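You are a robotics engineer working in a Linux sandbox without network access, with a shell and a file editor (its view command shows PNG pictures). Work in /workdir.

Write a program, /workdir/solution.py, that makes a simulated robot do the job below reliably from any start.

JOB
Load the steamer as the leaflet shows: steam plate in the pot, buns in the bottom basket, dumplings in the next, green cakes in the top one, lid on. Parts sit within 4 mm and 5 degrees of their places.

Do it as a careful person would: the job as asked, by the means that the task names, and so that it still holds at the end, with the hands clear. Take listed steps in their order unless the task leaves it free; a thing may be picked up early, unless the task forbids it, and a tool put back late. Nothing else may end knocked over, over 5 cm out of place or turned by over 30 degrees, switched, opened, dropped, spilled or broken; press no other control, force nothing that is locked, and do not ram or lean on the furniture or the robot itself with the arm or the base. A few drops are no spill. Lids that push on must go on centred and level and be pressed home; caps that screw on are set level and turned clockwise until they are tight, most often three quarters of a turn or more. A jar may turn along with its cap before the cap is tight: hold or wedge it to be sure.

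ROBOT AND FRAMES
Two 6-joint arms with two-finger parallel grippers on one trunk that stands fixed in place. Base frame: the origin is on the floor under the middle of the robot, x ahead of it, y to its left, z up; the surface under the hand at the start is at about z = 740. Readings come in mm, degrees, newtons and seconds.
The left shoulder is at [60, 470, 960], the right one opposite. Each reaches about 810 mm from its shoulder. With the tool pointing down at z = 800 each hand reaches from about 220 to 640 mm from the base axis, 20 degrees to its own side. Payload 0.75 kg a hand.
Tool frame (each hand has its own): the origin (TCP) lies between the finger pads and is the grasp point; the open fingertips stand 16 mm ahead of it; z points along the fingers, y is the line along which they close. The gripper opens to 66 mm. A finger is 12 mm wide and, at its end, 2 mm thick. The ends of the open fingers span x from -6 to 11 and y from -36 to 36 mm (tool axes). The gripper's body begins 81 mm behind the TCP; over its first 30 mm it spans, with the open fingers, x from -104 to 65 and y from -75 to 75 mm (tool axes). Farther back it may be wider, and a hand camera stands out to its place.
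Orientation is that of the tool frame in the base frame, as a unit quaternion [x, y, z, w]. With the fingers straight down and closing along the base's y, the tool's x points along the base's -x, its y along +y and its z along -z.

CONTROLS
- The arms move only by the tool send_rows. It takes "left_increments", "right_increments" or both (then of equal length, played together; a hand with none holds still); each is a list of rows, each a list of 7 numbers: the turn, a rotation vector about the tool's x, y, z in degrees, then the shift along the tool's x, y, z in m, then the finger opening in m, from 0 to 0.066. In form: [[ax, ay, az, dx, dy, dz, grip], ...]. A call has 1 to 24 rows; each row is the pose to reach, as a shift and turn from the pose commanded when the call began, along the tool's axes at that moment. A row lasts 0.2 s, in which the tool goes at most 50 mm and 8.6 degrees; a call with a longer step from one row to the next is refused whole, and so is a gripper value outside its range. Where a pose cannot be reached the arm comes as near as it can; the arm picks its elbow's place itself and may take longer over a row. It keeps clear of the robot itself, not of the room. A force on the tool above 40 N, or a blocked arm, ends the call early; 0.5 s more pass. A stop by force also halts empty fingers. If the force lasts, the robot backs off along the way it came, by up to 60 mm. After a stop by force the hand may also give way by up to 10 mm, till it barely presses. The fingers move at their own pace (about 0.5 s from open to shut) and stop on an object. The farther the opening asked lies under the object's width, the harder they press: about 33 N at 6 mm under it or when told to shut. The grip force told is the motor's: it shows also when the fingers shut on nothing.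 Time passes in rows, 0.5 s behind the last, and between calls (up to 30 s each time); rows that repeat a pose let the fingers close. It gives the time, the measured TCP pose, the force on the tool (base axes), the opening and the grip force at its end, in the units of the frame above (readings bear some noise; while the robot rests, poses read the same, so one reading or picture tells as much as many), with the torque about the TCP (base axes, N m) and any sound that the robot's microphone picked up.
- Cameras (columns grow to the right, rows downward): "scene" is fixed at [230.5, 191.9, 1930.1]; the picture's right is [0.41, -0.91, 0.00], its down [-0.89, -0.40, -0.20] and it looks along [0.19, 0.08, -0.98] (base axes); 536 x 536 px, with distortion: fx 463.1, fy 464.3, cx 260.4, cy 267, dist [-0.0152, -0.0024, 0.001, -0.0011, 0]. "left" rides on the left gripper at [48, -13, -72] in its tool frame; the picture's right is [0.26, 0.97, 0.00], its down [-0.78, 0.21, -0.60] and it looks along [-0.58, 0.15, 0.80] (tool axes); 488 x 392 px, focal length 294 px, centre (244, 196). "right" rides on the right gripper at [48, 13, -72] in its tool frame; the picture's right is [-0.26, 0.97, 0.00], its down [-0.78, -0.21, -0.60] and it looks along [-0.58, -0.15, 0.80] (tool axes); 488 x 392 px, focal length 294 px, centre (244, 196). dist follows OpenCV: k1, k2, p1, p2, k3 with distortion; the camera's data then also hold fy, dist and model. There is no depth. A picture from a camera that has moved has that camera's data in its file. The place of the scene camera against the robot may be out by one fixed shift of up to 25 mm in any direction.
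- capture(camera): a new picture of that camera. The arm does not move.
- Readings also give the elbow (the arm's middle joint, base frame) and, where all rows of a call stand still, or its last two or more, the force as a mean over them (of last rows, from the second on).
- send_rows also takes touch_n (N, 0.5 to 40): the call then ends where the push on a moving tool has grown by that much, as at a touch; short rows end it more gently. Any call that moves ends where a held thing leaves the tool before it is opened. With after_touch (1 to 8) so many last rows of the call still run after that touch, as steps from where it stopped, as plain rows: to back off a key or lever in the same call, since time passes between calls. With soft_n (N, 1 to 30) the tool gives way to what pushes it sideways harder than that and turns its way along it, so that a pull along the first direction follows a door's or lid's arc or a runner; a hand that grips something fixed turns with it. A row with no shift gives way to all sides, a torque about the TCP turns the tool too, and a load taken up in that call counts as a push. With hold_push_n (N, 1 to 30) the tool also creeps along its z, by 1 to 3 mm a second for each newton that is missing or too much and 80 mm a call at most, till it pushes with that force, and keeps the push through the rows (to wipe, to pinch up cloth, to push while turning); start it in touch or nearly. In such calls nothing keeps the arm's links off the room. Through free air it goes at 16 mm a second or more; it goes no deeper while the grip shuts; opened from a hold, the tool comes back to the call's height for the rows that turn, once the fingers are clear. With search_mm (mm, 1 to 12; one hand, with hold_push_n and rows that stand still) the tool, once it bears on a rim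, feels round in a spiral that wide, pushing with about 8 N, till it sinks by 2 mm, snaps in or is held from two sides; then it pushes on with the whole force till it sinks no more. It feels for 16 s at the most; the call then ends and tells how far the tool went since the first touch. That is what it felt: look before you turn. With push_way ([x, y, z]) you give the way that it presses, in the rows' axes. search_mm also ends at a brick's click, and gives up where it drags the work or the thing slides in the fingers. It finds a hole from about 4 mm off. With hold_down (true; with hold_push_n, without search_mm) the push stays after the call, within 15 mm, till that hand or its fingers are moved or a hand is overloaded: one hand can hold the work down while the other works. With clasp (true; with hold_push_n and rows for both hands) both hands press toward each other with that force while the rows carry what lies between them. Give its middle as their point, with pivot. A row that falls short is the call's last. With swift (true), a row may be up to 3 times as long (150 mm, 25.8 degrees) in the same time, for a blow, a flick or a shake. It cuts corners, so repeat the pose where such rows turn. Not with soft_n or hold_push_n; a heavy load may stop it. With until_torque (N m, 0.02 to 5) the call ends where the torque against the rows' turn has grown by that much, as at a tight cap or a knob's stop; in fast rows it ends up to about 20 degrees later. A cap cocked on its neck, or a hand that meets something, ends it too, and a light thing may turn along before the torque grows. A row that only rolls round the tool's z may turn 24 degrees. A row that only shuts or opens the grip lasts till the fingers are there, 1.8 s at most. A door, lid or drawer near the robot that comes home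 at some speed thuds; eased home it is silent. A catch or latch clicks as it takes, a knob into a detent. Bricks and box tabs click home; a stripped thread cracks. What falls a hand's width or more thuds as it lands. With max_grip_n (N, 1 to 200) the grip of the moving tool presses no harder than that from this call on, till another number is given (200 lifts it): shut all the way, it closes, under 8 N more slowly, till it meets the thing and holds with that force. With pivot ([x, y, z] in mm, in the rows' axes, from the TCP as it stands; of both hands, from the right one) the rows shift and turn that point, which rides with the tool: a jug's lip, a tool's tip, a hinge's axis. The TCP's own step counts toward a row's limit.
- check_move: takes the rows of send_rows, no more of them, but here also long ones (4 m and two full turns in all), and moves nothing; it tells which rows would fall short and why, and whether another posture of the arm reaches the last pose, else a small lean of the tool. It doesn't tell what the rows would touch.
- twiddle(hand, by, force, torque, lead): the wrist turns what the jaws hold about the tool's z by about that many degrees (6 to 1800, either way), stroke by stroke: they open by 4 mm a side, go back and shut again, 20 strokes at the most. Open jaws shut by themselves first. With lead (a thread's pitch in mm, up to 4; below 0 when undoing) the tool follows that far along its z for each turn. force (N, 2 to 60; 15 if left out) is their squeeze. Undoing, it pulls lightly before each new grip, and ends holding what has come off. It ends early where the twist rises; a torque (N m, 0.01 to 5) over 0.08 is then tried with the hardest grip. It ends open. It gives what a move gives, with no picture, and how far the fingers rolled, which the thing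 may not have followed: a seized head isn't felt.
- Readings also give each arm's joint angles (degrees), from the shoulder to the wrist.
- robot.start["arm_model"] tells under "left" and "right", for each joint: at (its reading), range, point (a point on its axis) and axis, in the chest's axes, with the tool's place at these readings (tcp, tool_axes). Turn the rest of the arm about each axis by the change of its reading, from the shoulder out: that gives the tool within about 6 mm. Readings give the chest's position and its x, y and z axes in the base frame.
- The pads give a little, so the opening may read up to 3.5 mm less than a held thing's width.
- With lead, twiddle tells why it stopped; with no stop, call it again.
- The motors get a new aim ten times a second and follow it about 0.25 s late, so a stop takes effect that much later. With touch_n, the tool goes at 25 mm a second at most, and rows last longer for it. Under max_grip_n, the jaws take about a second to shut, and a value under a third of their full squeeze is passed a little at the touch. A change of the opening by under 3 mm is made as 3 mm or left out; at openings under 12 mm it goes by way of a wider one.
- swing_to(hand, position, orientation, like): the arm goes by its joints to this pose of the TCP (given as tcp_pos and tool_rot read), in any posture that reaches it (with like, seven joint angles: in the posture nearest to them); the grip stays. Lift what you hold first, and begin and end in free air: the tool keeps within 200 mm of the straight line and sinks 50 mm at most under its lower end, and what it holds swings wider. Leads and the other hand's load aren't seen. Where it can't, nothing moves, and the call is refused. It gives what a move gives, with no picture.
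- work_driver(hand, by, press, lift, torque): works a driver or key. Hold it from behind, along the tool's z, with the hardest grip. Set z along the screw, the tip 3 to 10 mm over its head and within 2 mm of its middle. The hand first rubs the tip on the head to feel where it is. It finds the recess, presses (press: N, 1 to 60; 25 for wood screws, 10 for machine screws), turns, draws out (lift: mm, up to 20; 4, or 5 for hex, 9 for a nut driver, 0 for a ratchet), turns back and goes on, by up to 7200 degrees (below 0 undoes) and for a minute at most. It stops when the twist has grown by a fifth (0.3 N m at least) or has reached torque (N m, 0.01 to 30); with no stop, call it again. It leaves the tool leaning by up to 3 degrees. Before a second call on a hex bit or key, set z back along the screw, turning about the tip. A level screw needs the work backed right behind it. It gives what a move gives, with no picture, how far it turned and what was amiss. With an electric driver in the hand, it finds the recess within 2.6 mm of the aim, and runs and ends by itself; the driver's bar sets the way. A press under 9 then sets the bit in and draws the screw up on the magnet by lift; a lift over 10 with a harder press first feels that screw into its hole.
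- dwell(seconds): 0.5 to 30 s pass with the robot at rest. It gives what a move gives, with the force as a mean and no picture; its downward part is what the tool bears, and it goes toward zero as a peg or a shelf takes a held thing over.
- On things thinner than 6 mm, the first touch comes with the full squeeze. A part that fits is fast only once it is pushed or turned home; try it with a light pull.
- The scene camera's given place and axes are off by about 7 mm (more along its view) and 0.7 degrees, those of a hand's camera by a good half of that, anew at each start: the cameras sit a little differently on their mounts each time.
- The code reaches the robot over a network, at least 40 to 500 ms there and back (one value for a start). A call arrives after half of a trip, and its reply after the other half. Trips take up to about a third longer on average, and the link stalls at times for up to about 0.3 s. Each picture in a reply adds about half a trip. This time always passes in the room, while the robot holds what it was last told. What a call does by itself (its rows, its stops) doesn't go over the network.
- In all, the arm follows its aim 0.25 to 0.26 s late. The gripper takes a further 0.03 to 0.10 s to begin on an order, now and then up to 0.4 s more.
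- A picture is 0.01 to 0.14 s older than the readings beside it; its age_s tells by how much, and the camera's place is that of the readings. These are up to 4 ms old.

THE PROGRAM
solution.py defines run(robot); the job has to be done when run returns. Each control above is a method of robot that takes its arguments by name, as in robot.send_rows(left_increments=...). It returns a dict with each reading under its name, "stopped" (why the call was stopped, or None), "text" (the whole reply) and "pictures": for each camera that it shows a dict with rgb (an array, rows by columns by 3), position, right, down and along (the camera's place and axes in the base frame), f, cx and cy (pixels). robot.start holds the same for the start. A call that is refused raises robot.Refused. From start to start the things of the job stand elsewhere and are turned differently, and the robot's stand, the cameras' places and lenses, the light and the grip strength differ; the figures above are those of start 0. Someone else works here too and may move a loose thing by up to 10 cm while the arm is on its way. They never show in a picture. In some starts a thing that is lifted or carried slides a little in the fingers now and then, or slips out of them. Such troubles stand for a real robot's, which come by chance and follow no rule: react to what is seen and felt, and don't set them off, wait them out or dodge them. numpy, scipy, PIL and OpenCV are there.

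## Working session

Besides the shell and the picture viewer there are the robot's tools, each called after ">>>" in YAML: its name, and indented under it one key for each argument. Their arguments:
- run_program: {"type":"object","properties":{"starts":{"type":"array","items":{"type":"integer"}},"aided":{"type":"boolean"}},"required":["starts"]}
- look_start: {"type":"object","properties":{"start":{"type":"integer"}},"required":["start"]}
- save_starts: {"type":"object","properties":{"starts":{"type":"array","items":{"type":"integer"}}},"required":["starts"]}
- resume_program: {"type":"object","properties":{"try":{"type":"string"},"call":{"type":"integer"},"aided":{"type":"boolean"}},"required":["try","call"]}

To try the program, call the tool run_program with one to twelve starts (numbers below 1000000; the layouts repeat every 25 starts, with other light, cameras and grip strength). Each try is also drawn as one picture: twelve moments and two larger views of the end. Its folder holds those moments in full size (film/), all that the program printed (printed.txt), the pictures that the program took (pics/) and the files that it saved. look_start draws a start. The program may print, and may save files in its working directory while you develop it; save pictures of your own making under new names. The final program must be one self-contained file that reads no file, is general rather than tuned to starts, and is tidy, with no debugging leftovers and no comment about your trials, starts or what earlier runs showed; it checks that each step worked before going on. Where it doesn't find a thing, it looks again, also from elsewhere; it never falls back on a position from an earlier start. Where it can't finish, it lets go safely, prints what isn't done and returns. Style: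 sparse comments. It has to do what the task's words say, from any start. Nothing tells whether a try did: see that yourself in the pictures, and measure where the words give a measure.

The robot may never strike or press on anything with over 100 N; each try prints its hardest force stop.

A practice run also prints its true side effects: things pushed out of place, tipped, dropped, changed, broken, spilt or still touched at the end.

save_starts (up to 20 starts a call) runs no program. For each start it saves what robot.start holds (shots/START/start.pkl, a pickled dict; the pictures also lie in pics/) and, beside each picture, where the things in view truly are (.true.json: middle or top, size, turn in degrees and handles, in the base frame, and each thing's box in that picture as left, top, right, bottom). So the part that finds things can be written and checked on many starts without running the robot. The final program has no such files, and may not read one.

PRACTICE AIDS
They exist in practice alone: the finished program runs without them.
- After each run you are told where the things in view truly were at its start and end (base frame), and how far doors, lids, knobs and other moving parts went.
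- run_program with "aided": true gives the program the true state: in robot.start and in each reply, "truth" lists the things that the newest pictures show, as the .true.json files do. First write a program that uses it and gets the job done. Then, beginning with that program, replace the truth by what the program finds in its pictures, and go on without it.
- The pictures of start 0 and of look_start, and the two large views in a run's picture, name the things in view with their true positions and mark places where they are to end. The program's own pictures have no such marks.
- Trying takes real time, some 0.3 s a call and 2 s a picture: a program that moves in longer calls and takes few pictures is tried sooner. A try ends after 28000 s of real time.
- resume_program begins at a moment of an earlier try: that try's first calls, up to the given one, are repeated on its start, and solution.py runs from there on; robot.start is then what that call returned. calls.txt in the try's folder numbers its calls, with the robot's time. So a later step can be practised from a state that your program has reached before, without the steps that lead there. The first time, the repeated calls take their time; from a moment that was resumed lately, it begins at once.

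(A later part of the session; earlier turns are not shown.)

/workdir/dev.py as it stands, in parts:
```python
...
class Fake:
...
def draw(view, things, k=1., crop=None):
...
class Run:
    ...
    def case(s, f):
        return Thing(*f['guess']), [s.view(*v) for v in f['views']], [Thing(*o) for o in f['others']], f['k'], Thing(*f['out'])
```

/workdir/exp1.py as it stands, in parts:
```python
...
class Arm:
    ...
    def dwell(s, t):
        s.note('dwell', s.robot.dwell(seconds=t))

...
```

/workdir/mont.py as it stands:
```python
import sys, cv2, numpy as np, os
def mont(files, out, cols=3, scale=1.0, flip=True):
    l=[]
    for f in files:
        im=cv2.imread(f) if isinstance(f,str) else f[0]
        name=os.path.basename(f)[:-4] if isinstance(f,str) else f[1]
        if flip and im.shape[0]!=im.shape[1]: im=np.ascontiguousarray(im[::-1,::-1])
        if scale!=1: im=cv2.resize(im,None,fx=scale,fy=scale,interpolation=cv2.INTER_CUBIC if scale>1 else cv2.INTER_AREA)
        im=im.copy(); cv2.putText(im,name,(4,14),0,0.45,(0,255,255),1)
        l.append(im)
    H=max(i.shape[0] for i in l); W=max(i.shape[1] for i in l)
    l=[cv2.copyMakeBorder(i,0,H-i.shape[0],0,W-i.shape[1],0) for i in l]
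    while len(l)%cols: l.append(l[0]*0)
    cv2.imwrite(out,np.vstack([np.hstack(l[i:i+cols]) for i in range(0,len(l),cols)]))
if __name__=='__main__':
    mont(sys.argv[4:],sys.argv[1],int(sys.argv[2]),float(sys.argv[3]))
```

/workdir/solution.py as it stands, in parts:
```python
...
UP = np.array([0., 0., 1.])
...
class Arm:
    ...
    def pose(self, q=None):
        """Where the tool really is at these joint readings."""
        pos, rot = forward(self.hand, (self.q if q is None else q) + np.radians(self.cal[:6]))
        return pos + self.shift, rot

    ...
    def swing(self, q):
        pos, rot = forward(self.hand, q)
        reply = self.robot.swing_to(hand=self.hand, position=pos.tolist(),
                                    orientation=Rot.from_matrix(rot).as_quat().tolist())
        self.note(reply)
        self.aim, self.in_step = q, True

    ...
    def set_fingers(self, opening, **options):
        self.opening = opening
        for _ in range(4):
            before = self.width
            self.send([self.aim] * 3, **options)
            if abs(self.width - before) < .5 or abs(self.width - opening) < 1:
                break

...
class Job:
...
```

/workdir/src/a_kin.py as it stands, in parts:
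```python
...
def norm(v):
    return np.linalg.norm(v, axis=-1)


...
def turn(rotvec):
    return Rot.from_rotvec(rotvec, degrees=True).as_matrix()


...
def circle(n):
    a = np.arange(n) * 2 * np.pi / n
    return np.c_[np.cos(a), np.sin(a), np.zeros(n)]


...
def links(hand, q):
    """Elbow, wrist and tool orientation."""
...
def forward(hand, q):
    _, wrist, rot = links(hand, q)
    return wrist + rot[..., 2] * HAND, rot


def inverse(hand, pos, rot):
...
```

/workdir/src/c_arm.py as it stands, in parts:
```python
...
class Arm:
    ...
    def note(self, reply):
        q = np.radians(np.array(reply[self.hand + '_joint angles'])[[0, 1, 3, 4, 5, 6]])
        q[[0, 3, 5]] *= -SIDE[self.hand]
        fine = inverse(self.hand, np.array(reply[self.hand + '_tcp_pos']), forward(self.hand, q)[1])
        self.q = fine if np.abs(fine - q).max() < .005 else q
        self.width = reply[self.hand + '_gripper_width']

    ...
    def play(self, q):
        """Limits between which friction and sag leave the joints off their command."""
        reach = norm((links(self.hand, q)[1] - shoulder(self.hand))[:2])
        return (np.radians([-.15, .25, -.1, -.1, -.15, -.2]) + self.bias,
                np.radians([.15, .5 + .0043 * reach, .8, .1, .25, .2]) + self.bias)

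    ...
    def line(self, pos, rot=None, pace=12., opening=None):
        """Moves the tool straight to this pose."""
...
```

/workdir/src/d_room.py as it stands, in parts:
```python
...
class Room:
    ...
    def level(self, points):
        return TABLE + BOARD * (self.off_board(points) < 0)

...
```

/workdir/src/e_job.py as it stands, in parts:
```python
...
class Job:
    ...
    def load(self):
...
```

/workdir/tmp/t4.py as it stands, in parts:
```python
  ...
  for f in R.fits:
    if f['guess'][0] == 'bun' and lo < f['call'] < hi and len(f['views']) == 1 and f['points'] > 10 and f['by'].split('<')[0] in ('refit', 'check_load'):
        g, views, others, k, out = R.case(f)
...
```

View /workdir/tmp/a.png

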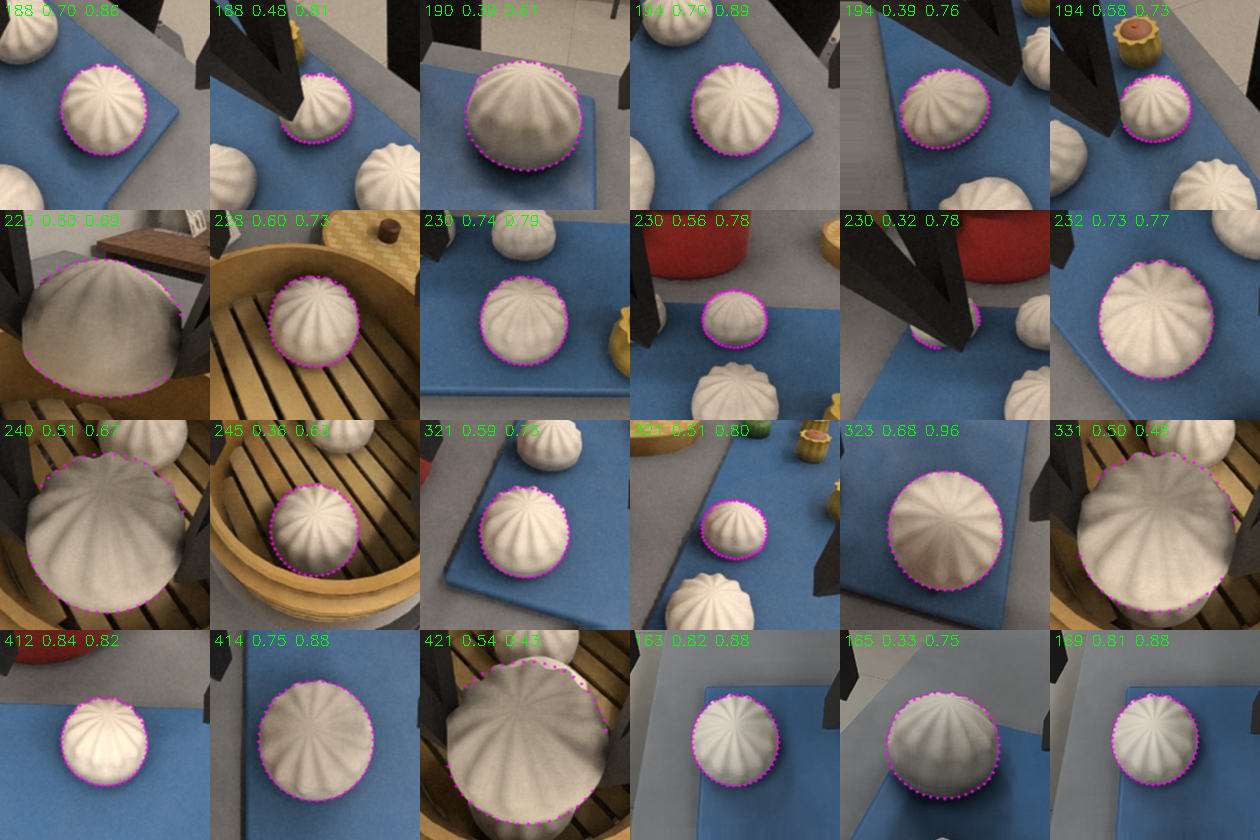

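```bash
cd /workdir && cat > ev.py <<'EOF'
"""Compare measured seats with the truth in aided logs."""
import sys, pickle, re, numpy as np
np.set_printoptions(precision=1, suppress=True, linewidth=200)
KIND = lambda n: [k for k in ('pot', 'plate', 'basket', 'lid', 'bun', 'dumpling', 'cake', 'board') if k in n][0]
RINGS = {'bun': (41., 45., 4), 'dumpling': (44., 36., 5), 'cake': (44., 36., 5)}
def final(run):
    """Last truth of what is in the steamer, by level."""
    log = pickle.load(open(run + '/log.pkl', 'rb')); pot = None; levels = {}; parts = {}
    for i, e in enumerate(log):
        T = e[2].get('truth') or []
        if e[0] != 'capture': continue
        for t in T:
            if KIND(t['name']) == 'pot': pot = t
        if pot is None: continue
        near = [t for t in T if np.hypot(*(np.array(t['centre'][:2]) - pot['centre'][:2])) < 75 and t['centre'][2] < 1000]
        for t in near:
            k = KIND(t['name']); z = t['centre'][2]
            if k in ('plate', 'lid'): parts[k] = (t, pot)
            if k == 'basket' and abs((z - 856 + 22) % 45 - 22) < 3: parts['b%d' % round((z - 856) / 45)] = (t, pot)
        for lv in range(3):
            b = parts.get('b%d' % lv)
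            food = [t for t in near if KIND(t['name']) in RINGS and 0 < t['foot_top_z'][0] - (830 + 45 * lv) < 20]
            if b and food and len(food) >= len(levels.get(lv, ([],))[0]): levels[lv] = (food, b[0], pot)
    return parts, levels
if __name__ == '__main__':
    for run in sys.argv[1:]:
        parts, levels = final(run); out = [run[5:]]
        for k in ('plate', 'b0', 'b1', 'b2', 'lid'):
            if k in parts:
                t, p = parts[k]; d = np.array(t['centre']) - p['centre']
                out.append('%s %d,%d t%d' % (k, d[0], d[1], t['tilt']) + (' y%d' % ((t['yaw'] - p['yaw'] + 90) % 180 - 90) if k[0] == 'b' else ''))
            else: out.append(k + ' MISSING')
        print(' | '.join(out)); out = []
        for lv, (food, b, p) in sorted(levels.items()):
            o = []
            for t in food:
                r, a0, n = RINGS[KIND(t['name'])]; a = np.radians(p['yaw'] + a0 + np.arange(n) * 360 / n)
                d = np.array(t['centre'][:2]) - b['centre'][:2] - r * np.c_[np.cos(a), np.sin(a)]
                o.append('%.1f' % np.hypot(*d.T).min() + ('/t%d' % t['tilt'] if t['tilt'] > 1 else ''))
            out.append('%s: %s' % (','.join(sorted({KIND(t['name']) for t in food})), ' '.join(o)))
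        print('     ', ' | '.join(out))
EOF
python3 ev.py runs/011_*; python3 - <<'EOF'
import pickle
for r, a, b in (('runs/011_start0', 529, 534), ('runs/011_start4', 894, 898), ('runs/011_start0', 438, 442)):
    log = pickle.load(open(r + '/log.pkl', 'rb'))
    for i in range(a, b):
        n, k, e = log[i]
        if n != 'send_rows': continue
        h = 'left' if 'left_increments' in k else 'right'
        print(i, h, len(k[h+'_increments']), k[h+'_increments'][-1][-1], k.get('max_grip_n'), e['time'], e[h+'_gripper_width'], e[h+'_grasp_force'], e[h+'_tcp_pos'], e[h+'_force'])
EOF
sed -n '/^524 /,/^533 /p' runs/011_start0/notes.txt | cut -c1-150 | head -30;  sed -n '/^548 /,/^563 SEA/p' runs/011_start1/notes.txt | cut -c1-150
```

```text
011_start0 | plate 0,-4 t0 | b0 -1,1 t0 y1 | b1 -1,1 t0 y-4 | b2 -2,0 t0 y1 | lid MISSING
      dumpling: 2.6 1.0 6.6 1.5/t180 1.6 | cake: 2.3 0.8 2.7
011_start1 | plate -1,-2 t0 | b0 -1,-2 t0 y1 | b1 -2,-1 t0 y4 | b2 -4,-1 t0 y3 | lid MISSING
      dumpling: 1.0 5.7 1.4 5.1 0.9 | cake: 5.9 2.3
011_start4 | plate 1,0 t0 | b0 0,-2 t0 y2 | b1 -1,-4 t0 y-4 | b2 -1,-5 t0 y-4 | lid MISSING
      bun: 8.1 38.3/t16 4.9 20.4 | dumpling: 0.4 1.5 3.1 2.0 1.7 | cake: 7.2 1.6
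529 right 3 0.0 4 1300.4 49.3 2.6 [469.8, -242.2, 755.6] [3.6, 1.1, 7.5]
530 right 3 0.0 4 1301.9 46.2 2.9 [469.6, -242.0, 755.5] [1.7, 0.0, 9.6]
531 right 3 0.0 4 1303.3 46.2 2.2 [469.6, -242.0, 755.5] [2.6, 1.4, 8.6]
532 right 3 0.048 None 1304.7 48.8 0.0 [470.0, -242.6, 755.6] [0.3, -1.6, 6.0]
533 right 7 0.048 None 1307.0 49.1 0.1 [467.0, -238.6, 782.1] [-1.0, -1.5, -3.6]
894 right 8 0.056 None 1969.7 55.8 0.0 [497.2, -241.9, 758.3] [2.1, 1.6, 8.2]
895 right 3 0.0 4 1975.8 43.8 3.1 [497.1, -242.1, 758.2] [1.5, 2.0, 10.5]
896 right 3 0.0 4 1977.1 43.8 2.9 [497.1, -242.1, 758.2] [2.2, 1.5, 10.4]
897 right 9 0.0 None 1979.6 38.4 4.0 [495.0, -243.0, 801.2] [-1.5, -1.6, -4.9]
438 left 5 0.056 None 1065.2 55.9 0.1 [287.4, 101.0, 802.7] [0.9, -0.1, 2.5]
439 left 8 0.056 None 1067.7 55.9 0.0 [279.9, 102.1, 767.3] [1.9, -1.7, 2.4]
440 left 3 0.0 4 1070.3 38.1 4.7 [278.0, 103.9, 764.7] [-2.9, 4.8, 1.8]
441 left 3 0.0 4 1071.8 38.1 4.7 [278.1, 103.7, 764.7] [-2.5, 3.6, 0.9]
524    follow right 17 [-2.7  2.1 -2.9] [ 0.2  0.3  0.2  0.5 -0.1 -0.7] 65.80
525   refit cake [ 468.8 -240.4  751.9] [ 0.4 -0.2 -0.6] tilt 2.99 match 0.82 88
525   plan right cake grasp 2 yaw 40.00 cost 0.78 1.37
525    route 0 0 0.00 [45.  32.7]
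526    follow right 12 [-1.1  2.3 -3.6] [ 0.2  0.7 -0.5  0.2  0.3 -0.3] 65.80
527   refit cake [ 469.1 -239.7  751. ] [ 0.4  0.7 -0.9] tilt 1.15 match 0.84 88
527   refit cake [ 469.  -239.9  751.1] [-0.1 -0.2  0.2] tilt 0.80 match 0.80 176
528    follow right 3 [-3.7  0.5 -5. ] [ 0.2  0.3  0.5  0.2 -0.4  0. ] 55.70
529    follow right 5 [-2.2 -2.4 -6.1] [-0.   0.5  0.5 -0.3 -0.6  0.1] 55.90
532 grasped cake 46.20 [-0.2  0.1 -0.1]
534    follow right 5 [-4.3  2.5 -3.5] [ 0.4  0.5 -0.2  0.4  0.5 -0. ] 49.10
534 TROUBLE the grasp missed the cake
534   plan left cake grasp 0 yaw 0.00 cost inf inf
534   relay cake 28.21 right [330. -12. 748.] []
534 TRANSFER right cake [ 468.9 -240.   741. ] [330. -12. 748.]
534   plan right cake grasp 2 yaw 40.00 cost 0.85 1.44
534    route 0 0 0.00 [11.1 45. ]
535    follow right 17 [-2.3  3.3  3. ] [ 0.4 -0.7  0.5  0.2 -0.3  0.2] 66.00
536   refit cake [ 469.3 -239.   750.6] [ 0.3  0.9 -0.5] tilt 0.80 match 0.77 88
536   plan right cake grasp 2 yaw 40.00 cost 0.96 1.55
536    route 0 0 0.00 [45.  32.7]
537    follow right 17 [-4.3  2.7 -4.6] [ 0.3  0.5  0.1  0.7  0.1 -0.5] 66.00
538   refit cake [ 469.3 -239.8  750.6] [-0.1 -0.7 -0. ] tilt 0.88 match 0.82 88
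538   refit cake [ 469.2 -239.8  751.1] [-0.   0.   0.5] tilt 0.73 match 0.76 176
539    follow right 3 [-3.8  1.  -5.2] [ 0.4  0.5  0.2 -0.2 -0.   0.6] 57.00
540    follow right 5 [-2.2 -0.4 -4.2] [-0.1  0.4  0.2  0.7 -0.2 -0.2] 57.00
542 grasped cake 38.10 [-1.1 -0.8 -1.1]
543    follow right 7 [-3.3  0.8 -3.5] [ 0.3  0.2  0.4 -0.  -0.2  0.2] 38.10
543   put 2.70 [330.7 -11.  764.8] 59.72
543    route 0 0 0.00 [51.3 54. ]
548 grasped lid 24.60 [1.5 0.1 0.4]
549    follow left 7 [ -2.9   2.5 -12.8] [ 0.1  0.6  0.9 -0.5 -0.4 -0.1] 24.60
550   load [ 2.3 -3.5  0.9] axis [-2.7 -1.8  2.1] match 0.33 56 24.60
550   put 0.00 [ 511.1  206.  1014.1] -29.99
550    route 18 0 0.19 [35.8 43.4]
551    follow left 18 [-2.3  5.1  3.1] [ 0.5 -1.1  1.1 -0.6 -0.4  0.9] 24.60
552   load [-1.2  0.3  0.1] axis [ 2.  -1.5 -1.4] match 0.33 49 24.60
552   base [0. 0. 0.] 0.00 0
552   put 0.00 [ 511.1  206.  1014.1] -30.12
553    follow left 6 [-1.2 -0.5 -7.3] [ 0.1  0.4  0.7 -0.6 -0.5  0.4] 24.60
554    follow left 3 [-1.1  0.8 -5.4] [-0.1  0.2  0.7  0.6 -0.3 -0.6] 24.60
555    follow left 3 [ 0.3  1.2 -1.9] [ 0.3  0.1  0.1 -0.6  0.   0.2] 24.60
556   load [-0.5  0.3 -1.5] axis [ 3.1 -0.3 -2.1] match 0.38 47 24.60
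556   put 0.00 [ 512.7  204.8 1012.6] -29.88
557    follow left 5 [0.3 0.9 0.5] [ 0.1 -0.1  0.2  0.1 -0.2 -0.2] 24.60
559    follow left 7 [-0.2  1.4 -2.2] [-0.   0.   0.3  0.4  0.  -0.6] 38.60
559    route 0 0 0.00 [35.3 45. ]
560    follow left 6 [-2.5  1.2 -3.9] [-0.1 -0.6  1.4  0.1 -1.   0.2] 65.50
561    route 0 0 0.00 [335.5 301.5]
562    follow left 11 [-3.   2.9 -4.9] [ 0.2 -0.7  2.   0.  -0.4  0.3] 65.50
563   refit lid [520.  201.8 991.8] [ 7.2 -3.1  2.2] tilt 4.31 match 0.62 288
563   refit basket [512.4 204.9 947.8] [-0.2 -0.1  0.2] tilt 0.39 match 0.77 66
563 SEATED lid [ 5.9 -2.3  2.1] 4.31 None None
```

```bash
cd /workdir && cat > play_data.py <<'EOF'
import sys; sys.path.insert(0,'/workdir')
from dev import *
def stops(run):
    """hand -> rows of (call, q, aim, previous q, aim path, width, grip force)"""
    log = pickle.load(open(run + '/log.pkl', 'rb')); out = {'left': [], 'right': []}; cmd = {}
    arms = {h: Arm(Fake(log), h) for h in out}
    for i, (n, k, e) in enumerate(log):
        if 'refused' in e: continue
        if n == 'swing_to':
            cmd[k['hand']] = np.array(k['position']), Rot.from_quat(k['orientation']).as_matrix(); arms[k['hand']].note(e)
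        if n == 'send_rows':
            h = 'left' if 'left_increments' in k else 'right'; rows = np.array(k[h + '_increments']); a = arms[h]
            if h not in cmd: a.note(e); continue
            p, R = cmd[h]; P, RR = p + rows[:, 3:6] @ R.T * 1000, R @ turn(rows[:, :3]); q0 = a.q; a0 = inverse(h, p, R); a.note(e)
            cmd[h] = P[-1], RR[-1]
            if e['stopped']: del cmd[h]; continue
            path = np.vstack([a0, inverse(h, P, RR)])
            out[h].append(dict(i=i, q=a.q, aim=path[-1], q0=q0, path=path, w=e[h + '_gripper_width'], f=e[h + '_grasp_force'], open=rows[-1, 6], force=e[h + '_force']))
    return out
def levers(h, q):
    """Gravity torque (N m per kg) at each joint of a mass at the elbow, wrist, mid hand and TCP."""
    def z(q):
        e, w, r = links(h, q); return np.stack([e[..., 2], w[..., 2], w[..., 2] + 100 * r[..., 2, 2], w[..., 2] + 200 * r[..., 2, 2]], -1)
    return np.stack([-(z(q + d) - z(q - d)) / 2e-4 * 9.81e-3 for d in np.eye(6) * 1e-4], -2)
EOF
cat > tmp/t6.py <<'EOF'
import sys; sys.path.insert(0,'/workdir')
from play_data import *
rows = []
for r in ['runs/011_start0', 'runs/011_start1', 'runs/011_start4']:
    S = stops(r); h = 'left'; D = [d for d in S[h] if np.abs(d['q'] - d['q0']).max() > .01]
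    q = np.array([d['q'] for d in D]); off = np.degrees(q - np.array([d['aim'] for d in D])); L = levers(h, q)
    dirn = np.array([np.degrees(d['path'][-1] - d['path'][max(0, len(d['path']) - 7)]) for d in D])
    heavy = np.array([d['f'] > 15 for d in D]); ims = []
    for j in range(6):
        im = np.full((260, 210, 3), 255, np.uint8)
        for t in np.arange(-2, 4.1, 1): cv2.line(im, (0, int(190 - t * 45)), (210, int(190 - t * 45)), (0, 0, 0) if t == 0 else (200,) * 3)
        x = L[:, j, 3]
        for n in range(len(D)):
            if abs(dirn[n, j]) > .7:
                cv2.circle(im, (int(10 + x[n] * 27 if j in (1, 2) else 105 + x[n] * 45 if j in (3, 4) else 105 + q[n, j] * 45), int(190 - off[n, j] * 45)), 3 if heavy[n] else 1, (0, 0, 255) if dirn[n, j] > 0 else (255, 0, 0), 1 if heavy[n] else -1)
        cv2.line(im, (209, 0), (209, 260), (0, 0, 0)); ims.append(im)
    rows.append(np.hstack(ims))
cv2.imwrite('tmp/a.png', np.vstack(rows))
EOF
python3 tmp/t6.py
```

```text
(no output)
```

View /workdir/tmp/a.png

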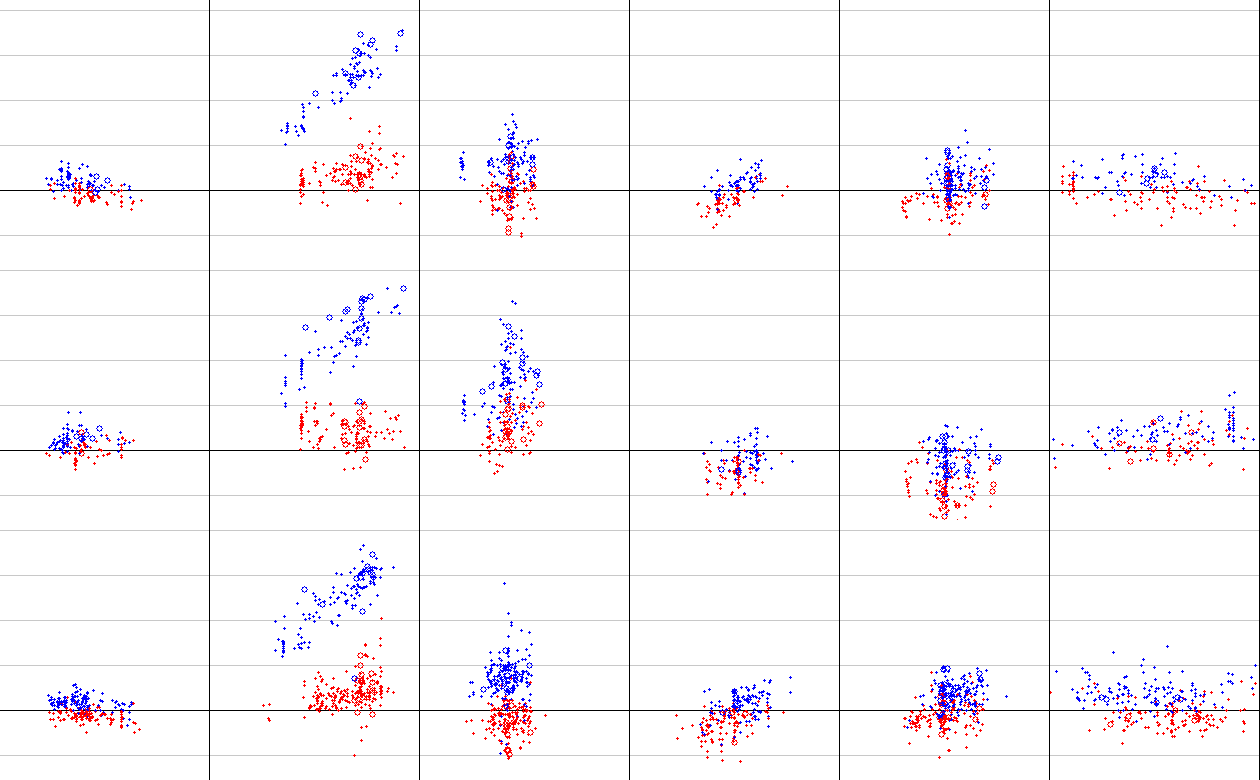

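```bash
cd /workdir && cat > tmp/t6.py <<'EOF'
import sys; sys.path.insert(0,'/workdir')
from play_data import *
rows = []
for r in ['runs/011_start0', 'runs/011_start1', 'runs/011_start4']:
    S = stops(r); h = 'left'; D = [d for d in S[h] if np.abs(d['q'] - d['q0']).max() > .01]
    q = np.array([d['q'] for d in D]); aim = np.array([d['aim'] for d in D])
    a = Arm(Fake(pickle.load(open(r + '/log.pkl', 'rb'))), h)
    dirn = np.array([d['path'][-1] - d['path'][max(0, len(d['path']) - 7)] for d in D])
    pred = np.array([np.where(dirn[n] > 0, *a.play(q[n])) for n in range(len(D))])
    (p, R), (p2, R2) = forward(h, q), forward(h, aim + pred)
    res = np.c_[(p - p2) / 5, Rot.from_matrix(R @ np.swapaxes(R2, 1, 2)).as_rotvec(degrees=True)]
    res = np.c_[np.einsum('nij,ni->nj', R, res[:, :3]), np.einsum('nij,ni->nj', R, res[:, 3:])] if len(sys.argv) > 1 else res
    ims = []
    for j in range(6):
        im = np.full((260, 210, 3), 255, np.uint8)
        for t in np.arange(-2, 2.1, 1): cv2.line(im, (0, int(130 - t * 45)), (210, int(130 - t * 45)), (0, 0, 0) if t == 0 else (200,) * 3)
        for n in range(len(D)): cv2.circle(im, (int(n * 205 / len(D)), int(130 - res[n, j] * 45)), 1, (0, 0, 255) if D[n]['f'] > 15 else (255, 0, 0), -1)
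        cv2.line(im, (209, 0), (209, 260), (0, 0, 0)); ims.append(im)
    rows.append(np.hstack(ims))
cv2.imwrite('tmp/a.png', np.vstack(rows))
EOF
python3 tmp/t6.py; head -c 900 runs/011_start1/calls.txt | tail -c 600
```

```text
end_rows
18 29.7 s capture
19 32.5 s send_rows
20 32.5 s capture
21 36.2 s send_rows
22 36.2 s capture
23 39.7 s send_rows
24 39.7 s capture
25 42.3 s send_rows
26 42.4 s capture
27 46.2 s send_rows
28 46.3 s capture
29 49.5 s send_rows
30 49.5 s capture
31 52.4 s send_rows
32 52.4 s capture
33 57.5 s send_rows
34 57.5 s capture
35 83.9 s send_rows
36 86.5 s send_rows
37 86.6 s capture
38 89.3 s send_rows
39 89.3 s capture
40 92.2 s send_rows
41 92.3 s capture
42 94.9 s send_rows
43 95.0 s capture
44 97.9 s send_rows
45 97.9 s capture
46 101.0 s send_rows
47 101.1 s capture
48 105.8 s send_row
```

View /workdir/tmp/a.png

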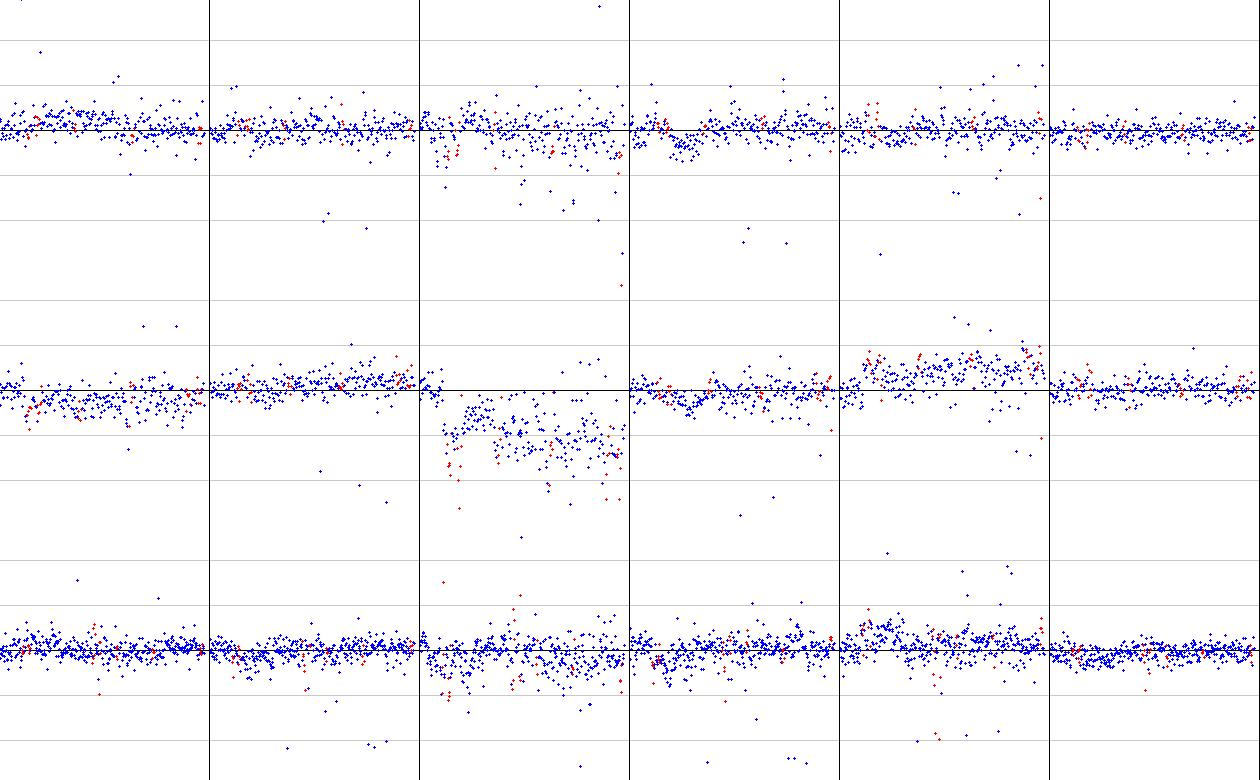

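```bash
cd /workdir && python3 - <<'EOF'
s = open('play_data.py').read()
s = s.replace("if e['stopped']: del cmd[h]; continue", """if e['stopped']:
                for g in arms: cmd[g] = np.array(e[g + '_tcp_pos']), Rot.from_quat(e[g + '_tool_rot']).as_matrix()
                continue""")
open('play_data.py', 'w').write(s)
EOF
cat > tmp/t7.py <<'EOF'
import sys; sys.path.insert(0,'/workdir')
from play_data import *
ALL = []
for r in ['runs/011_start0', 'runs/011_start1', 'runs/011_start4']:
  S = stops(r)
  for h in S:
    D = [d for d in S[h] if np.abs(d['path'][-1] - d['path'][-2]).max() < 1e-6]
    q = np.array([d['q'] for d in D]); off = np.degrees(q - np.array([d['aim'] for d in D])); L = levers(h, q)
    # direction: the joint really moved, and the command went the same way at the end
    dq = np.degrees(q - np.array([d['q0'] for d in D])); dc = np.array([np.degrees(d['path'][-1] - d['path'][max(0, len(d['path']) - 6)]) for d in D])
    sgn = np.where((abs(dq) > .5) & (dq * dc > 0) & (abs(dc) > .15), np.sign(dq), 0)
    load = np.array([d['f'] > 15 and d['w'] > 5 and not 15 < d['w'] < 19 for d in D]) * 1.
    line = r[-7:] + ' ' + h
    print(line, len(D))
    for j in range(6):
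        ok = sgn[:, j] != 0; s = sgn[ok, j]; g = L[ok, j, 1] if j < 3 else L[ok, j, 3]
        X = np.c_[np.ones(ok.sum()), s, g, s * abs(g), load[ok] * L[ok, j, 3]]
        c = least_squares(lambda c: np.r_[X @ c - off[ok, j], c * .05], np.zeros(5), loss='soft_l1', f_scale=.15).x
        res = np.full(len(D), np.nan); res[ok] = off[ok, j] - X @ c
        near = (np.abs(dq).max(1) < 12)[1:] & ok[1:] & ok[:-1]; same = near & (sgn[1:, j] == sgn[:-1, j]); opp = near & ~same
        cc = lambda m: np.corrcoef(res[1:][m], res[:-1][m])[0, 1] if m.sum() > 5 else np.nan
        print('   j%d' % (j + 1), c, 'sd %.2f' % (1.48 * np.nanmedian(abs(res))), 'corr same %.2f opp %.2f' % (cc(same), cc(opp)))
EOF
python3 tmp/t7.py
```

```text
_start0 left 317
   j1 [ 0.05 -0.15  0.    0.    0.  ] sd 0.18 corr same nan opp nan
   j2 [-0.17 -0.18  0.35 -0.19  0.03] sd 0.23 corr same -0.09 opp -0.10
   j3 [ 0.05 -0.24  0.08 -0.04  0.01] sd 0.32 corr same 0.73 opp -0.14
   j4 [-0.05 -0.12  0.35 -0.02 -0.31] sd 0.14 corr same 0.14 opp nan
   j5 [ 0.01 -0.12  0.19 -0.05 -0.25] sd 0.26 corr same 0.53 opp -0.35
   j6 [ 0.12 -0.18  0.    0.    0.  ] sd 0.24 corr same 0.43 opp nan
_start0 right 89
   j1 [-0.06 -0.17  0.    0.    0.  ] sd 0.14 corr same nan opp nan
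   j2 [-0.22  0.25  0.34 -0.29  0.  ] sd 0.25 corr same 0.70 opp nan
   j3 [-0.03 -0.15  0.09 -0.05  0.  ] sd 0.33 corr same -0.01 opp nan
   j4 [-0.17 -0.08  0.34 -0.14  0.  ] sd 0.40 corr same nan opp nan
   j5 [ 0.09 -0.16  0.35 -0.08  0.  ] sd 0.26 corr same 0.02 opp 0.15
   j6 [-0.05 -0.19  0.    0.    0.  ] sd 0.23 corr same nan opp nan
_start1 left 292
   j1 [ 0.03 -0.13  0.    0.    0.  ] sd 0.22 corr same nan opp nan
   j2 [-0.55 -0.32  0.4  -0.17  0.01] sd 0.25 corr same 0.41 opp 0.13
   j3 [ 0.38  0.02 -0.17 -0.18 -0.06] sd 0.41 corr same 0.52 opp 0.28
   j4 [ 0.66 -0.08  0.25 -0.2   0.91] sd 0.32 corr same 0.60 opp 0.07
   j5 [ 0.18 -0.26  0.21  0.03 -0.01] sd 0.29 corr same 0.32 opp 0.14
   j6 [-0.15 -0.11  0.    0.    0.  ] sd 0.32 corr same 0.43 opp 0.52
_start1 right 88
   j1 [ 0.02 -0.18  0.    0.    0.  ] sd 0.16 corr same nan opp nan
   j2 [-0.27 -0.23  0.38 -0.2   0.  ] sd 0.17 corr same 0.05 opp nan
   j3 [ 0.04 -0.53  0.08  0.03  0.  ] sd 0.28 corr same nan opp nan
   j4 [-0.   -0.14  0.36  0.04  0.  ] sd 0.12 corr same nan opp nan
   j5 [ 0.1  -0.21  0.28 -0.    0.  ] sd 0.25 corr same -0.49 opp -0.08
   j6 [-0.06 -0.17  0.    0.    0.  ] sd 0.23 corr same -0.79 opp nan
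_start4 left 452
   j1 [-0.01 -0.14  0.    0.    0.  ] sd 0.10 corr same nan opp nan
   j2 [-0.31 -0.4   0.38 -0.16  0.01] sd 0.19 corr same 0.38 opp 0.10
   j3 [-0.13 -0.29  0.13 -0.06 -0.05] sd 0.32 corr same 0.09 opp 0.16
   j4 [ 0.08 -0.1   0.29 -0.06  0.29] sd 0.24 corr same 0.72 opp -0.11
   j5 [ 0.09 -0.23  0.15  0.06  0.21] sd 0.27 corr same 0.16 opp 0.08
   j6 [-0.01 -0.21  0.    0.    0.  ] sd 0.22 corr same 0.20 opp 0.59
_start4 right 168
   j1 [ 0.   -0.15  0.    0.    0.  ] sd 0.17 corr same nan opp nan
   j2 [-0.56 -0.06  0.4  -0.24  0.02] sd 0.25 corr same 0.09 opp nan
   j3 [-0.17  0.27  0.11 -0.26  0.02] sd 0.25 corr same 0.04 opp -0.06
   j4 [-0.46 -0.2   0.21  0.12  6.26] sd 0.47 corr same 0.79 opp nan
   j5 [ 0.15 -0.19  0.2  -0.02 -0.12] sd 0.22 corr same -0.32 opp 0.10
   j6 [ 0.13 -0.22  0.    0.    0.  ] sd 0.24 corr same 0.83 opp nan
```

```bash
cd /workdir && cat > tmp/t8.py <<'EOF'
import sys; sys.path.insert(0,'/workdir')
from play_data import *
S = stops('runs/011_start1'); log = pickle.load(open('runs/011_start1/log.pkl', 'rb'))
n = 0
for d in S['left']:
    if np.abs(d['path'] - d['path'][0]).max() < 1e-6 and np.abs(d['q'] - d['q0']).max() > 1e-3 and d['i'] > 280:
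        print(d['i'], 'open %.0f' % (d['open'] * 1e3), 'dq', np.degrees(d['q'] - d['q0']), 'off before', np.degrees(d['q0'] - d['aim']), 'dp', forward('left', d['q'])[0] - forward('left', d['q0'])[0], 'dt %.1f' % (log[d['i']][2]['time'] - [e[2]['time'] for e in log[:d['i']] if 'time' in e[2]][-1])); n += 1
        if n > 15: break
EOF
python3 tmp/t8.py
```

```text
292 open 0 dq [-0.01  0.17 -0.29  0.02  0.01 -0.03] off before [-0.03 -0.37  0.03  0.75  0.3  -0.62] dp [ 1.5  0.4 -0.2] dt 2.3
298 open 42 dq [-0.05 -0.06  0.2  -0.2  -0.32  0.33] off before [-0.02 -0.37 -0.78  0.9   0.23 -0.6 ] dp [-0.2 -0.8 -0.1] dt 1.4
308 open 0 dq [-0.03  0.1   0.19 -0.19 -0.39 -0.13] off before [ 0.4   0.28 -0.33  1.18  0.62 -0.23] dp [-0.7  0.  -1.6] dt 2.5
309 open 0 dq [-0.01  0.03 -0.03 -0.    0.   -0.11] off before [ 0.37  0.39 -0.14  0.99  0.23 -0.36] dp [ 0.  -0.1 -0.1] dt 1.2
315 open 42 dq [-0.03 -0.09  0.41 -0.01 -0.43 -0.03] off before [ 0.11  2.29 -1.1   0.47  0.61  0.09] dp [-0.3 -0.2 -1.3] dt 1.4
325 open 0 dq [ 0.33  0.03  0.21  0.18 -0.24  0.23] off before [ 0.09  0.24 -0.44  1.02  0.46 -0.33] dp [ 2.5  2.5 -1.3] dt 2.4
332 open 42 dq [ 0.    0.02 -0.04  0.   -0.08 -0.13] off before [ 0.21 -0.25 -1.11  0.29  0.79 -0.21] dp [ 0.4 -0.2 -0. ] dt 1.3
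342 open 0 dq [ 0.18  0.3  -0.64 -0.2   0.54  0.48] off before [ 0.22  0.38  1.26  0.92 -0.52 -0.11] dp [ 1.5  0.5 -0.1] dt 2.5
349 open 42 dq [ 0.07 -0.17  0.27  0.11 -0.41 -0.16] off before [-0.27  0.21 -1.91  0.62  1.43  0.3 ] dp [0.9 0.6 0.1] dt 1.3
378 open 0 dq [-0.06 -0.19  0.42 -0.1  -0.33  0.03] off before [ 0.34  0.97 -1.09  1.01  0.86  0.07] dp [-1.  -0.  -0.2] dt 2.8
384 open 42 dq [-0.04 -0.15  0.25 -0.01 -0.4  -0.03] off before [ 0.19 -0.23 -1.17  0.43  1.11  0.18] dp [ 0.1 -0.5 -0. ] dt 1.4
396 open 0 dq [ 0.03 -0.07  0.09  0.1  -0.52  0.04] off before [-0.09  0.27 -0.84  0.44  1.2  -0.44] dp [1.5 0.7 0.2] dt 1.4
408 open 26 dq [ 0.08 -0.07  0.04  0.2   0.02 -0.02] off before [ 0.24 -0.21 -1.34  0.34  0.89  0.19] dp [0.3 1.3 0.3] dt 1.4
421 open 0 dq [ 0.04  0.24 -0.49 -0.02  0.17  0.38] off before [ 0.21  0.04  0.98  0.54  0.2  -0.3 ] dp [ 1.4 -1.   0.1] dt 2.4
422 open 0 dq [-0.   -0.01  0.01  0.07  0.02 -0.09] off before [0.25 0.28 0.5  0.52 0.37 0.08] dp [0.1 0.1 0.1] dt 1.1
428 open 45 dq [ 0.05 -0.13  0.32 -0.   -0.8   0.09] off before [ 0.42 -0.32 -1.36  0.61  0.94 -0.67] dp [1.6 0.5 0.2] dt 1.4
```

```bash
cd /workdir && rm src/probe1.py; mkdir -p probes; cat > build.sh <<'EOF'
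#!/bin/bash
cd /workdir/src; cat a_*.py b_*.py c_*.py d_*.py e_*.py ${1:+../probes/$1} z_dev.py > ../solution.py; cd ..; python3 -c "import solution"
EOF
cat > probes/settle.py <<'EOF'
def run(robot):
    job = Job(robot); a = job.left
    # fingers are around a dumpling: squeeze hard, let go
    a.aim = a.q
    a.set_fingers(0., max_grip_n=200); print('squeezed', a.width, robot.dwell(seconds=1)['left_grasp_force'])
    a.set_fingers(60.)
    p, r = a.pose(); a.line(p + UP * 80, r); a.swing(a.q)
    for k, d in enumerate([(0, 0, 60), (0, 0, -45), (40, 60, 50), (0, 0, -45), (-40, 30, 50), (0, 0, -45), (0, 30, 50), (0, 0, -45), (3, 0, 0), (0, 0, 3)]):
        p, r = a.pose(); a.line(p + d, r); out = [a.pose()[0] - p - d]
        for n in range(3):
            q = a.pose()[0]
            if n < 2: a.note(robot.dwell(seconds=1.))
            else: a.set_fingers(40. + 20 * (k % 2), max_grip_n=4)
            out.append(a.pose()[0] - q)
        print(d, *[np.round(o, 1) for o in out])
EOF
./build.sh settle.py; sed -n 80,84p runs/011_start0/calls.txt; python3 -c "
import pickle; log=pickle.load(open('runs/011_start0/log.pkl','rb'))
for i in range(79,85): print(i, log[i][0], log[i][1].get('max_grip_n'), log[i][2].get('time'))"
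```

```text
80 226.6 s send_rows
81 228.8 s send_rows
82 231.7 s send_rows
83 233.1 s send_rows
84 235.8 s send_rows
79 capture None None
80 send_rows None 226.6
81 send_rows None 228.8
82 send_rows 4 231.7
83 send_rows 4 233.1
84 send_rows None 235.8
```

>>> resume_program:
  try: "011_start0"
  call: 81
  aided: true

```text
start 0: the program ran to its end; ended at 331 s after 51 calls; force stops 0; side effects: none; picture: runs/012_start0/film.png
truly, at the start (base frame, mm): steamer pot middle [565.0, 300.0, 788.0], turned -30.0 degrees; steam plate middle [681.0, -119.0, 751.0], turned 92.0 degrees; bamboo steamer basket middle [581.0, 515.0, 766.0], turned -94.0 degrees; frozen white bun middle [319.0, 315.0, 764.0], turned -166.0 degrees; frozen white bun middle [412.0, 321.0, 764.0], turned -53.0 degrees; frozen white bun middle [334.0, 242.0, 764.0], turned -16.0 degrees; frozen white bun middle [412.0, 242.0, 764.0], turned 21.0 degrees; bamboo steamer basket middle [479.0, 775.0, 766.0], turned -164.0 degrees; frozen yellow dumpling middle [501.0, -67.0, 756.0], turned -134.0 degrees; frozen yellow dumpling middle [432.0, 113.0, 764.0], turned -155.0 degrees; frozen yellow dumpling middle [346.0, 110.0, 764.0], turned 79.0 degrees; frozen yellow dumpling middle [378.0, -213.0, 756.0], turned -37.0 degrees; frozen yellow dumpling middle [393.0, 8.0, 764.0], turned -125.0 degrees; bamboo steamer basket middle [375.0, 495.0, 766.0], turned -40.0 degrees; frozen green rice cake middle [283.0, 108.0, 755.0], turned -98.0 degrees; frozen green rice cake middle [303.0, -42.0, 758.0], turned -26.0 degrees
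truly, at the end (base frame, mm): steamer pot middle [565.0, 300.0, 788.0], turned -30.0 degrees; steam plate middle [681.0, -119.0, 751.0], turned 92.0 degrees; bamboo steamer basket middle [581.0, 515.0, 766.0], turned -94.0 degrees; frozen white bun middle [319.0, 315.0, 764.0], turned -166.0 degrees; frozen white bun middle [412.0, 321.0, 764.0], turned -53.0 degrees; frozen white bun middle [334.0, 242.0, 764.0], turned -16.0 degrees; frozen white bun middle [412.0, 242.0, 764.0], turned 21.0 degrees; bamboo steamer basket middle [479.0, 775.0, 766.0], turned -164.0 degrees; frozen yellow dumpling middle [501.0, -67.0, 756.0], turned -134.0 degrees; frozen yellow dumpling middle [432.0, 113.0, 764.0], turned -155.0 degrees; frozen yellow dumpling middle [346.0, 110.0, 764.0], turned 79.0 degrees; frozen yellow dumpling middle [378.0, -213.0, 756.0], turned -37.0 degrees; frozen yellow dumpling middle [393.0, 9.0, 764.0], turned -125.0 degrees; bamboo steamer basket middle [375.0, 495.0, 766.0], turned -40.0 degrees; frozen green rice cake middle [283.0, 108.0, 755.0], turned -98.0 degrees; frozen green rice cake middle [303.0, -42.0, 758.0], turned -26.0 degrees
squeezed 33.0 32.6
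(0, 0, 60) [ 0.8 -0.2  3.8] [-0.2 -0.1  0.9] [ 0.3 -0.3  1. ] [ 0.6 -0.8  0.7]
(0, 0, -45) [-0.2 -0.3 -2.9] [ 0.3  0.5 -0.7] [-0.1  0.1 -0.5] [-0.7  1.2 -3. ]
(40, 60, 50) [-1.1 -0.7 -0.3] [-0.   0.3  0.3] [-0.   0.2  0.3] [-0.4  1.3  1.9]
(0, 0, -45) [-0.8  1.3 -4. ] [ 0.   0.2 -0.4] [ 0.   0.2 -0.5] [ 0.2 -0.2 -0.5]
(-40, 30, 50) [-1.5  1.8  0.9] [ 0.  -0.2  0.5] [-0.3 -0.4  0.4] [-0.4 -0.5  0.8]
(0, 0, -45) [-0.6  0.9 -1. ] [-0.5  0.2 -0.6] [-0.1  0.2 -0.5] [-0.2  0.3 -1.6]
(0, 30, 50) [-0.4  0.5 -0.2] [-0.1  0.2  0.4] [0.3 0.  0.2] [-0.1  1.4  0.9]
(0, 0, -45) [ 0.3 -1.  -0.9] [-0.2  0.2 -0.6] [-0.2  0.5 -0.7] [-0.1  0.1 -0.4]
(3, 0, 0) [-0.5 -1.3 -0.9] [ 0.4 -0.1  0.2] [ 0.5 -0.1  0.4] [ 1.5  1.1 -0.3]
(0, 0, 3) [ 0.2 -1.   1.1] [ 0.4 -0.3  1. ] [ 0.2 -0.2  0.6] [ 0.2 -0.4  1.3]
calls 52 real 81 cpu 0
```

```bash
cd /workdir && cat > tmp/t9.py <<'EOF'
import sys; sys.path.insert(0,'/workdir')
from dev import *
R = Run('runs/011_start0'); last = None; ims = []
for i, e in enumerate(R.log):
    if e[0] == 'capture' and 345 < i < 410:
        T = [(t['centre'], t['tilt']) for t in e[2]['truth'] if 'dumpling' in t['name'] and (np.hypot(t['centre'][0] - 564, t['centre'][1] - 301) > 60 or t['tilt'] > 20)]
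        print(i, T)
for f in R.fits:
    if f['guess'][0] == 'dumpling' and 370 < f['call'] < 410 and f['points'] > 10 and f['by'].split('<')[0] in ('refit', 'check_load') and len(f['views']) == 1:
        g, views, others, k, out = R.case(f)
        im = draw(views[0], [out], 1.5, (out.middle, 105)); cv2.putText(im, '%d %.2f' % (f['call'], f['match']), (3, 15), 0, .5, (0, 255, 0), 1); ims.append(im)
ims = ims[:12]; ims += [0*ims[0]] * (-len(ims) % 6)
cv2.imwrite('tmp/a.png', np.vstack([np.hstack(ims[i:i+6]) for i in range(0, len(ims), 6)]))
EOF
python3 tmp/t9.py
```

```text
346 [([392.0, -28.0, 764.0], 0)]
348 [([392.0, -28.0, 764.0], 0)]
358 [([397.0, -26.0, 764.0], 0)]
360 [([397.0, -26.0, 764.0], 0)]
362 [([397.0, -26.0, 764.0], 0)]
373 [([566.0, -27.0, 757.0], 160)]
377 [([566.0, -27.0, 757.0], 160)]
379 [([566.0, -27.0, 757.0], 160)]
386 [([381.0, 40.0, 820.0], 157)]
394 [([378.0, 31.0, 764.0], 180)]
396 [([378.0, 31.0, 764.0], 180)]
403 [([527.0, 323.0, 954.0], 176)]
408 [([527.0, 324.0, 905.0], 180)]
```

View /workdir/tmp/a.png

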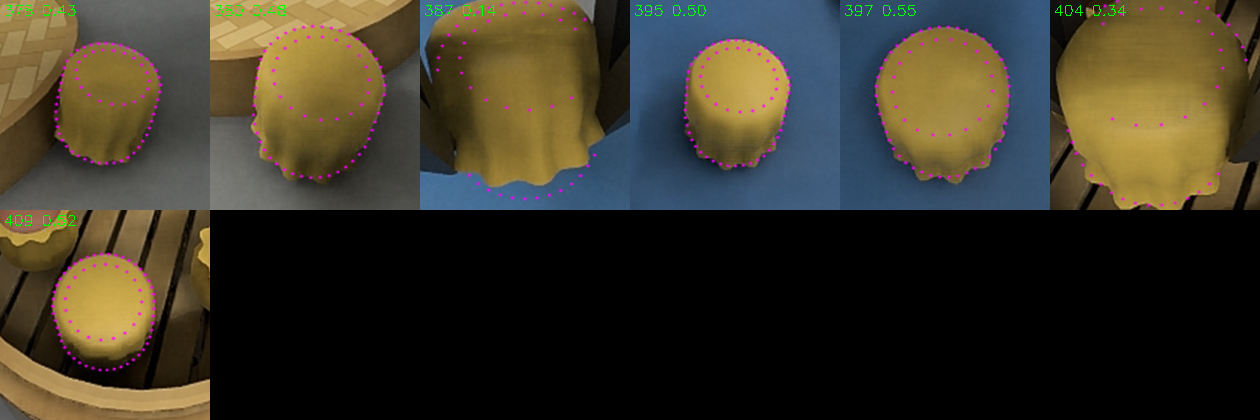

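```bash
cd /workdir && cat > moves.py <<'EOF'
"""Things seen at a place on the table where nothing of the kind was put or seen before (after the survey)."""
import sys, pickle, glob, json, numpy as np
KIND = lambda n: [k for k in ('pot', 'plate', 'basket', 'lid', 'bun', 'dumpling', 'cake', 'board') if k in n][0]
for run in sys.argv[1:]:
    log = pickle.load(open(run + '/log.pkl', 'rb')); seen = {}; out = []; held = {}; drops = []
    for i, (n, k, e) in enumerate(log):
        for h in ('left', 'right'):
            if h + '_tcp_pos' in e:
                if e[h + '_grasp_force'] > 1.5: drops.append(np.array(e[h + '_tcp_pos']))
        for t in e.get('truth') or []:
            kd, c = KIND(t['name']), np.array(t['centre'])
            if kd == 'board' or c[2] > 792: continue
            old = seen.setdefault(kd, [])
            if any(np.linalg.norm(c - o[0]) < 8 for o in old): continue
            same = [o for o in old if abs(o[1] - t['yaw']) < .5 and np.linalg.norm(c - o[0]) < 130]
            byhand = any(np.linalg.norm(c - d) < (100 if kd == 'basket' else 30) for d in drops[-8:])
            if not byhand and (same or i > 70): out.append('%d %s %s t%d%s' % (i, kd, c.astype(int), t['tilt'], ' from %s seen %d' % (same[-1][0].astype(int), same[-1][2]) if same else ''))
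            old.append((c, t['yaw'], i))
    print(run[5:], '; '.join(out))
EOF
python3 moves.py runs/009_* runs/011_*
```

```text
009_start1 
009_start10 
009_start13 
009_start14 
009_start15 
009_start17 
009_start18 
009_start20 
009_start23 
009_start24 
009_start3 
009_start6 
011_start0 93 cake [ 470 -245  750] t0; 368 dumpling [566 -27 757] t160
011_start1 
011_start4 571 basket [273 202 769] t12
```

```bash
cd /workdir && cat > tmp/t9.py <<'EOF'
import sys; sys.path.insert(0,'/workdir')
from dev import *
ims = []
for r, calls in (('runs/011_start0', (102, 105, 150, 611, 613)), ('runs/011_start4', (154,))):
  R = Run(r)
  for f in R.fits:
    if f['call'] in calls and f['by'].startswith('check_load'):
        g, views, others, k, out = R.case(f)
        im = draw(views[0], [g], .87); cv2.putText(im, '%d %.2f' % (f['call'], f['match']), (3, 15), 0, .5, (0, 255, 0), 1); ims.append(im)
ims += [0*ims[0]] * (-len(ims) % 3)
cv2.imwrite('tmp/a.png', np.vstack([np.hstack(ims[i:i+3]) for i in range(0, len(ims), 3)]))
EOF
python3 tmp/t9.py; grep -h '  load' runs/011_start0/notes.txt | tail -3;  grep -h '  load' runs/011_start4/notes.txt | tail -6
```

```text
611   load [-5.4  1.1 -1. ] axis [-0.1 -0.3  0. ] match 0.60 46 24.90
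613   load [ 0.5 -0.5  0.1] axis [-0.  0.  0.] match 0.57 45 24.90
616   load [-0.1 -0.4 -0. ] axis [-0.  0.  0.] match 0.58 45 24.90
950   load [-1.1  0.3 -0.3] axis [ 1.  -0.5 -0.4] match 0.59 38 24.70
952   load [ 0.5 -0.4 -0.2] axis [-1.9  0.1  0.8] match 0.60 38 24.70
956   load [ 0.   0.  -0.2] axis [-0.1 -0.1  0.1] match 0.62 38 24.70
972   load [ 0.1 -0.6  1.5] axis [-0.7  1.4  0.3] match 0.63 44 24.80
974   load [ 0.9 -0.4 -0.1] axis [-0.1  0.   0. ] match 0.60 46 24.80
978   load [-0.1 -0.1 -0.1] axis [ 0.1 -0.  -0. ] match 0.58 46 24.80
```

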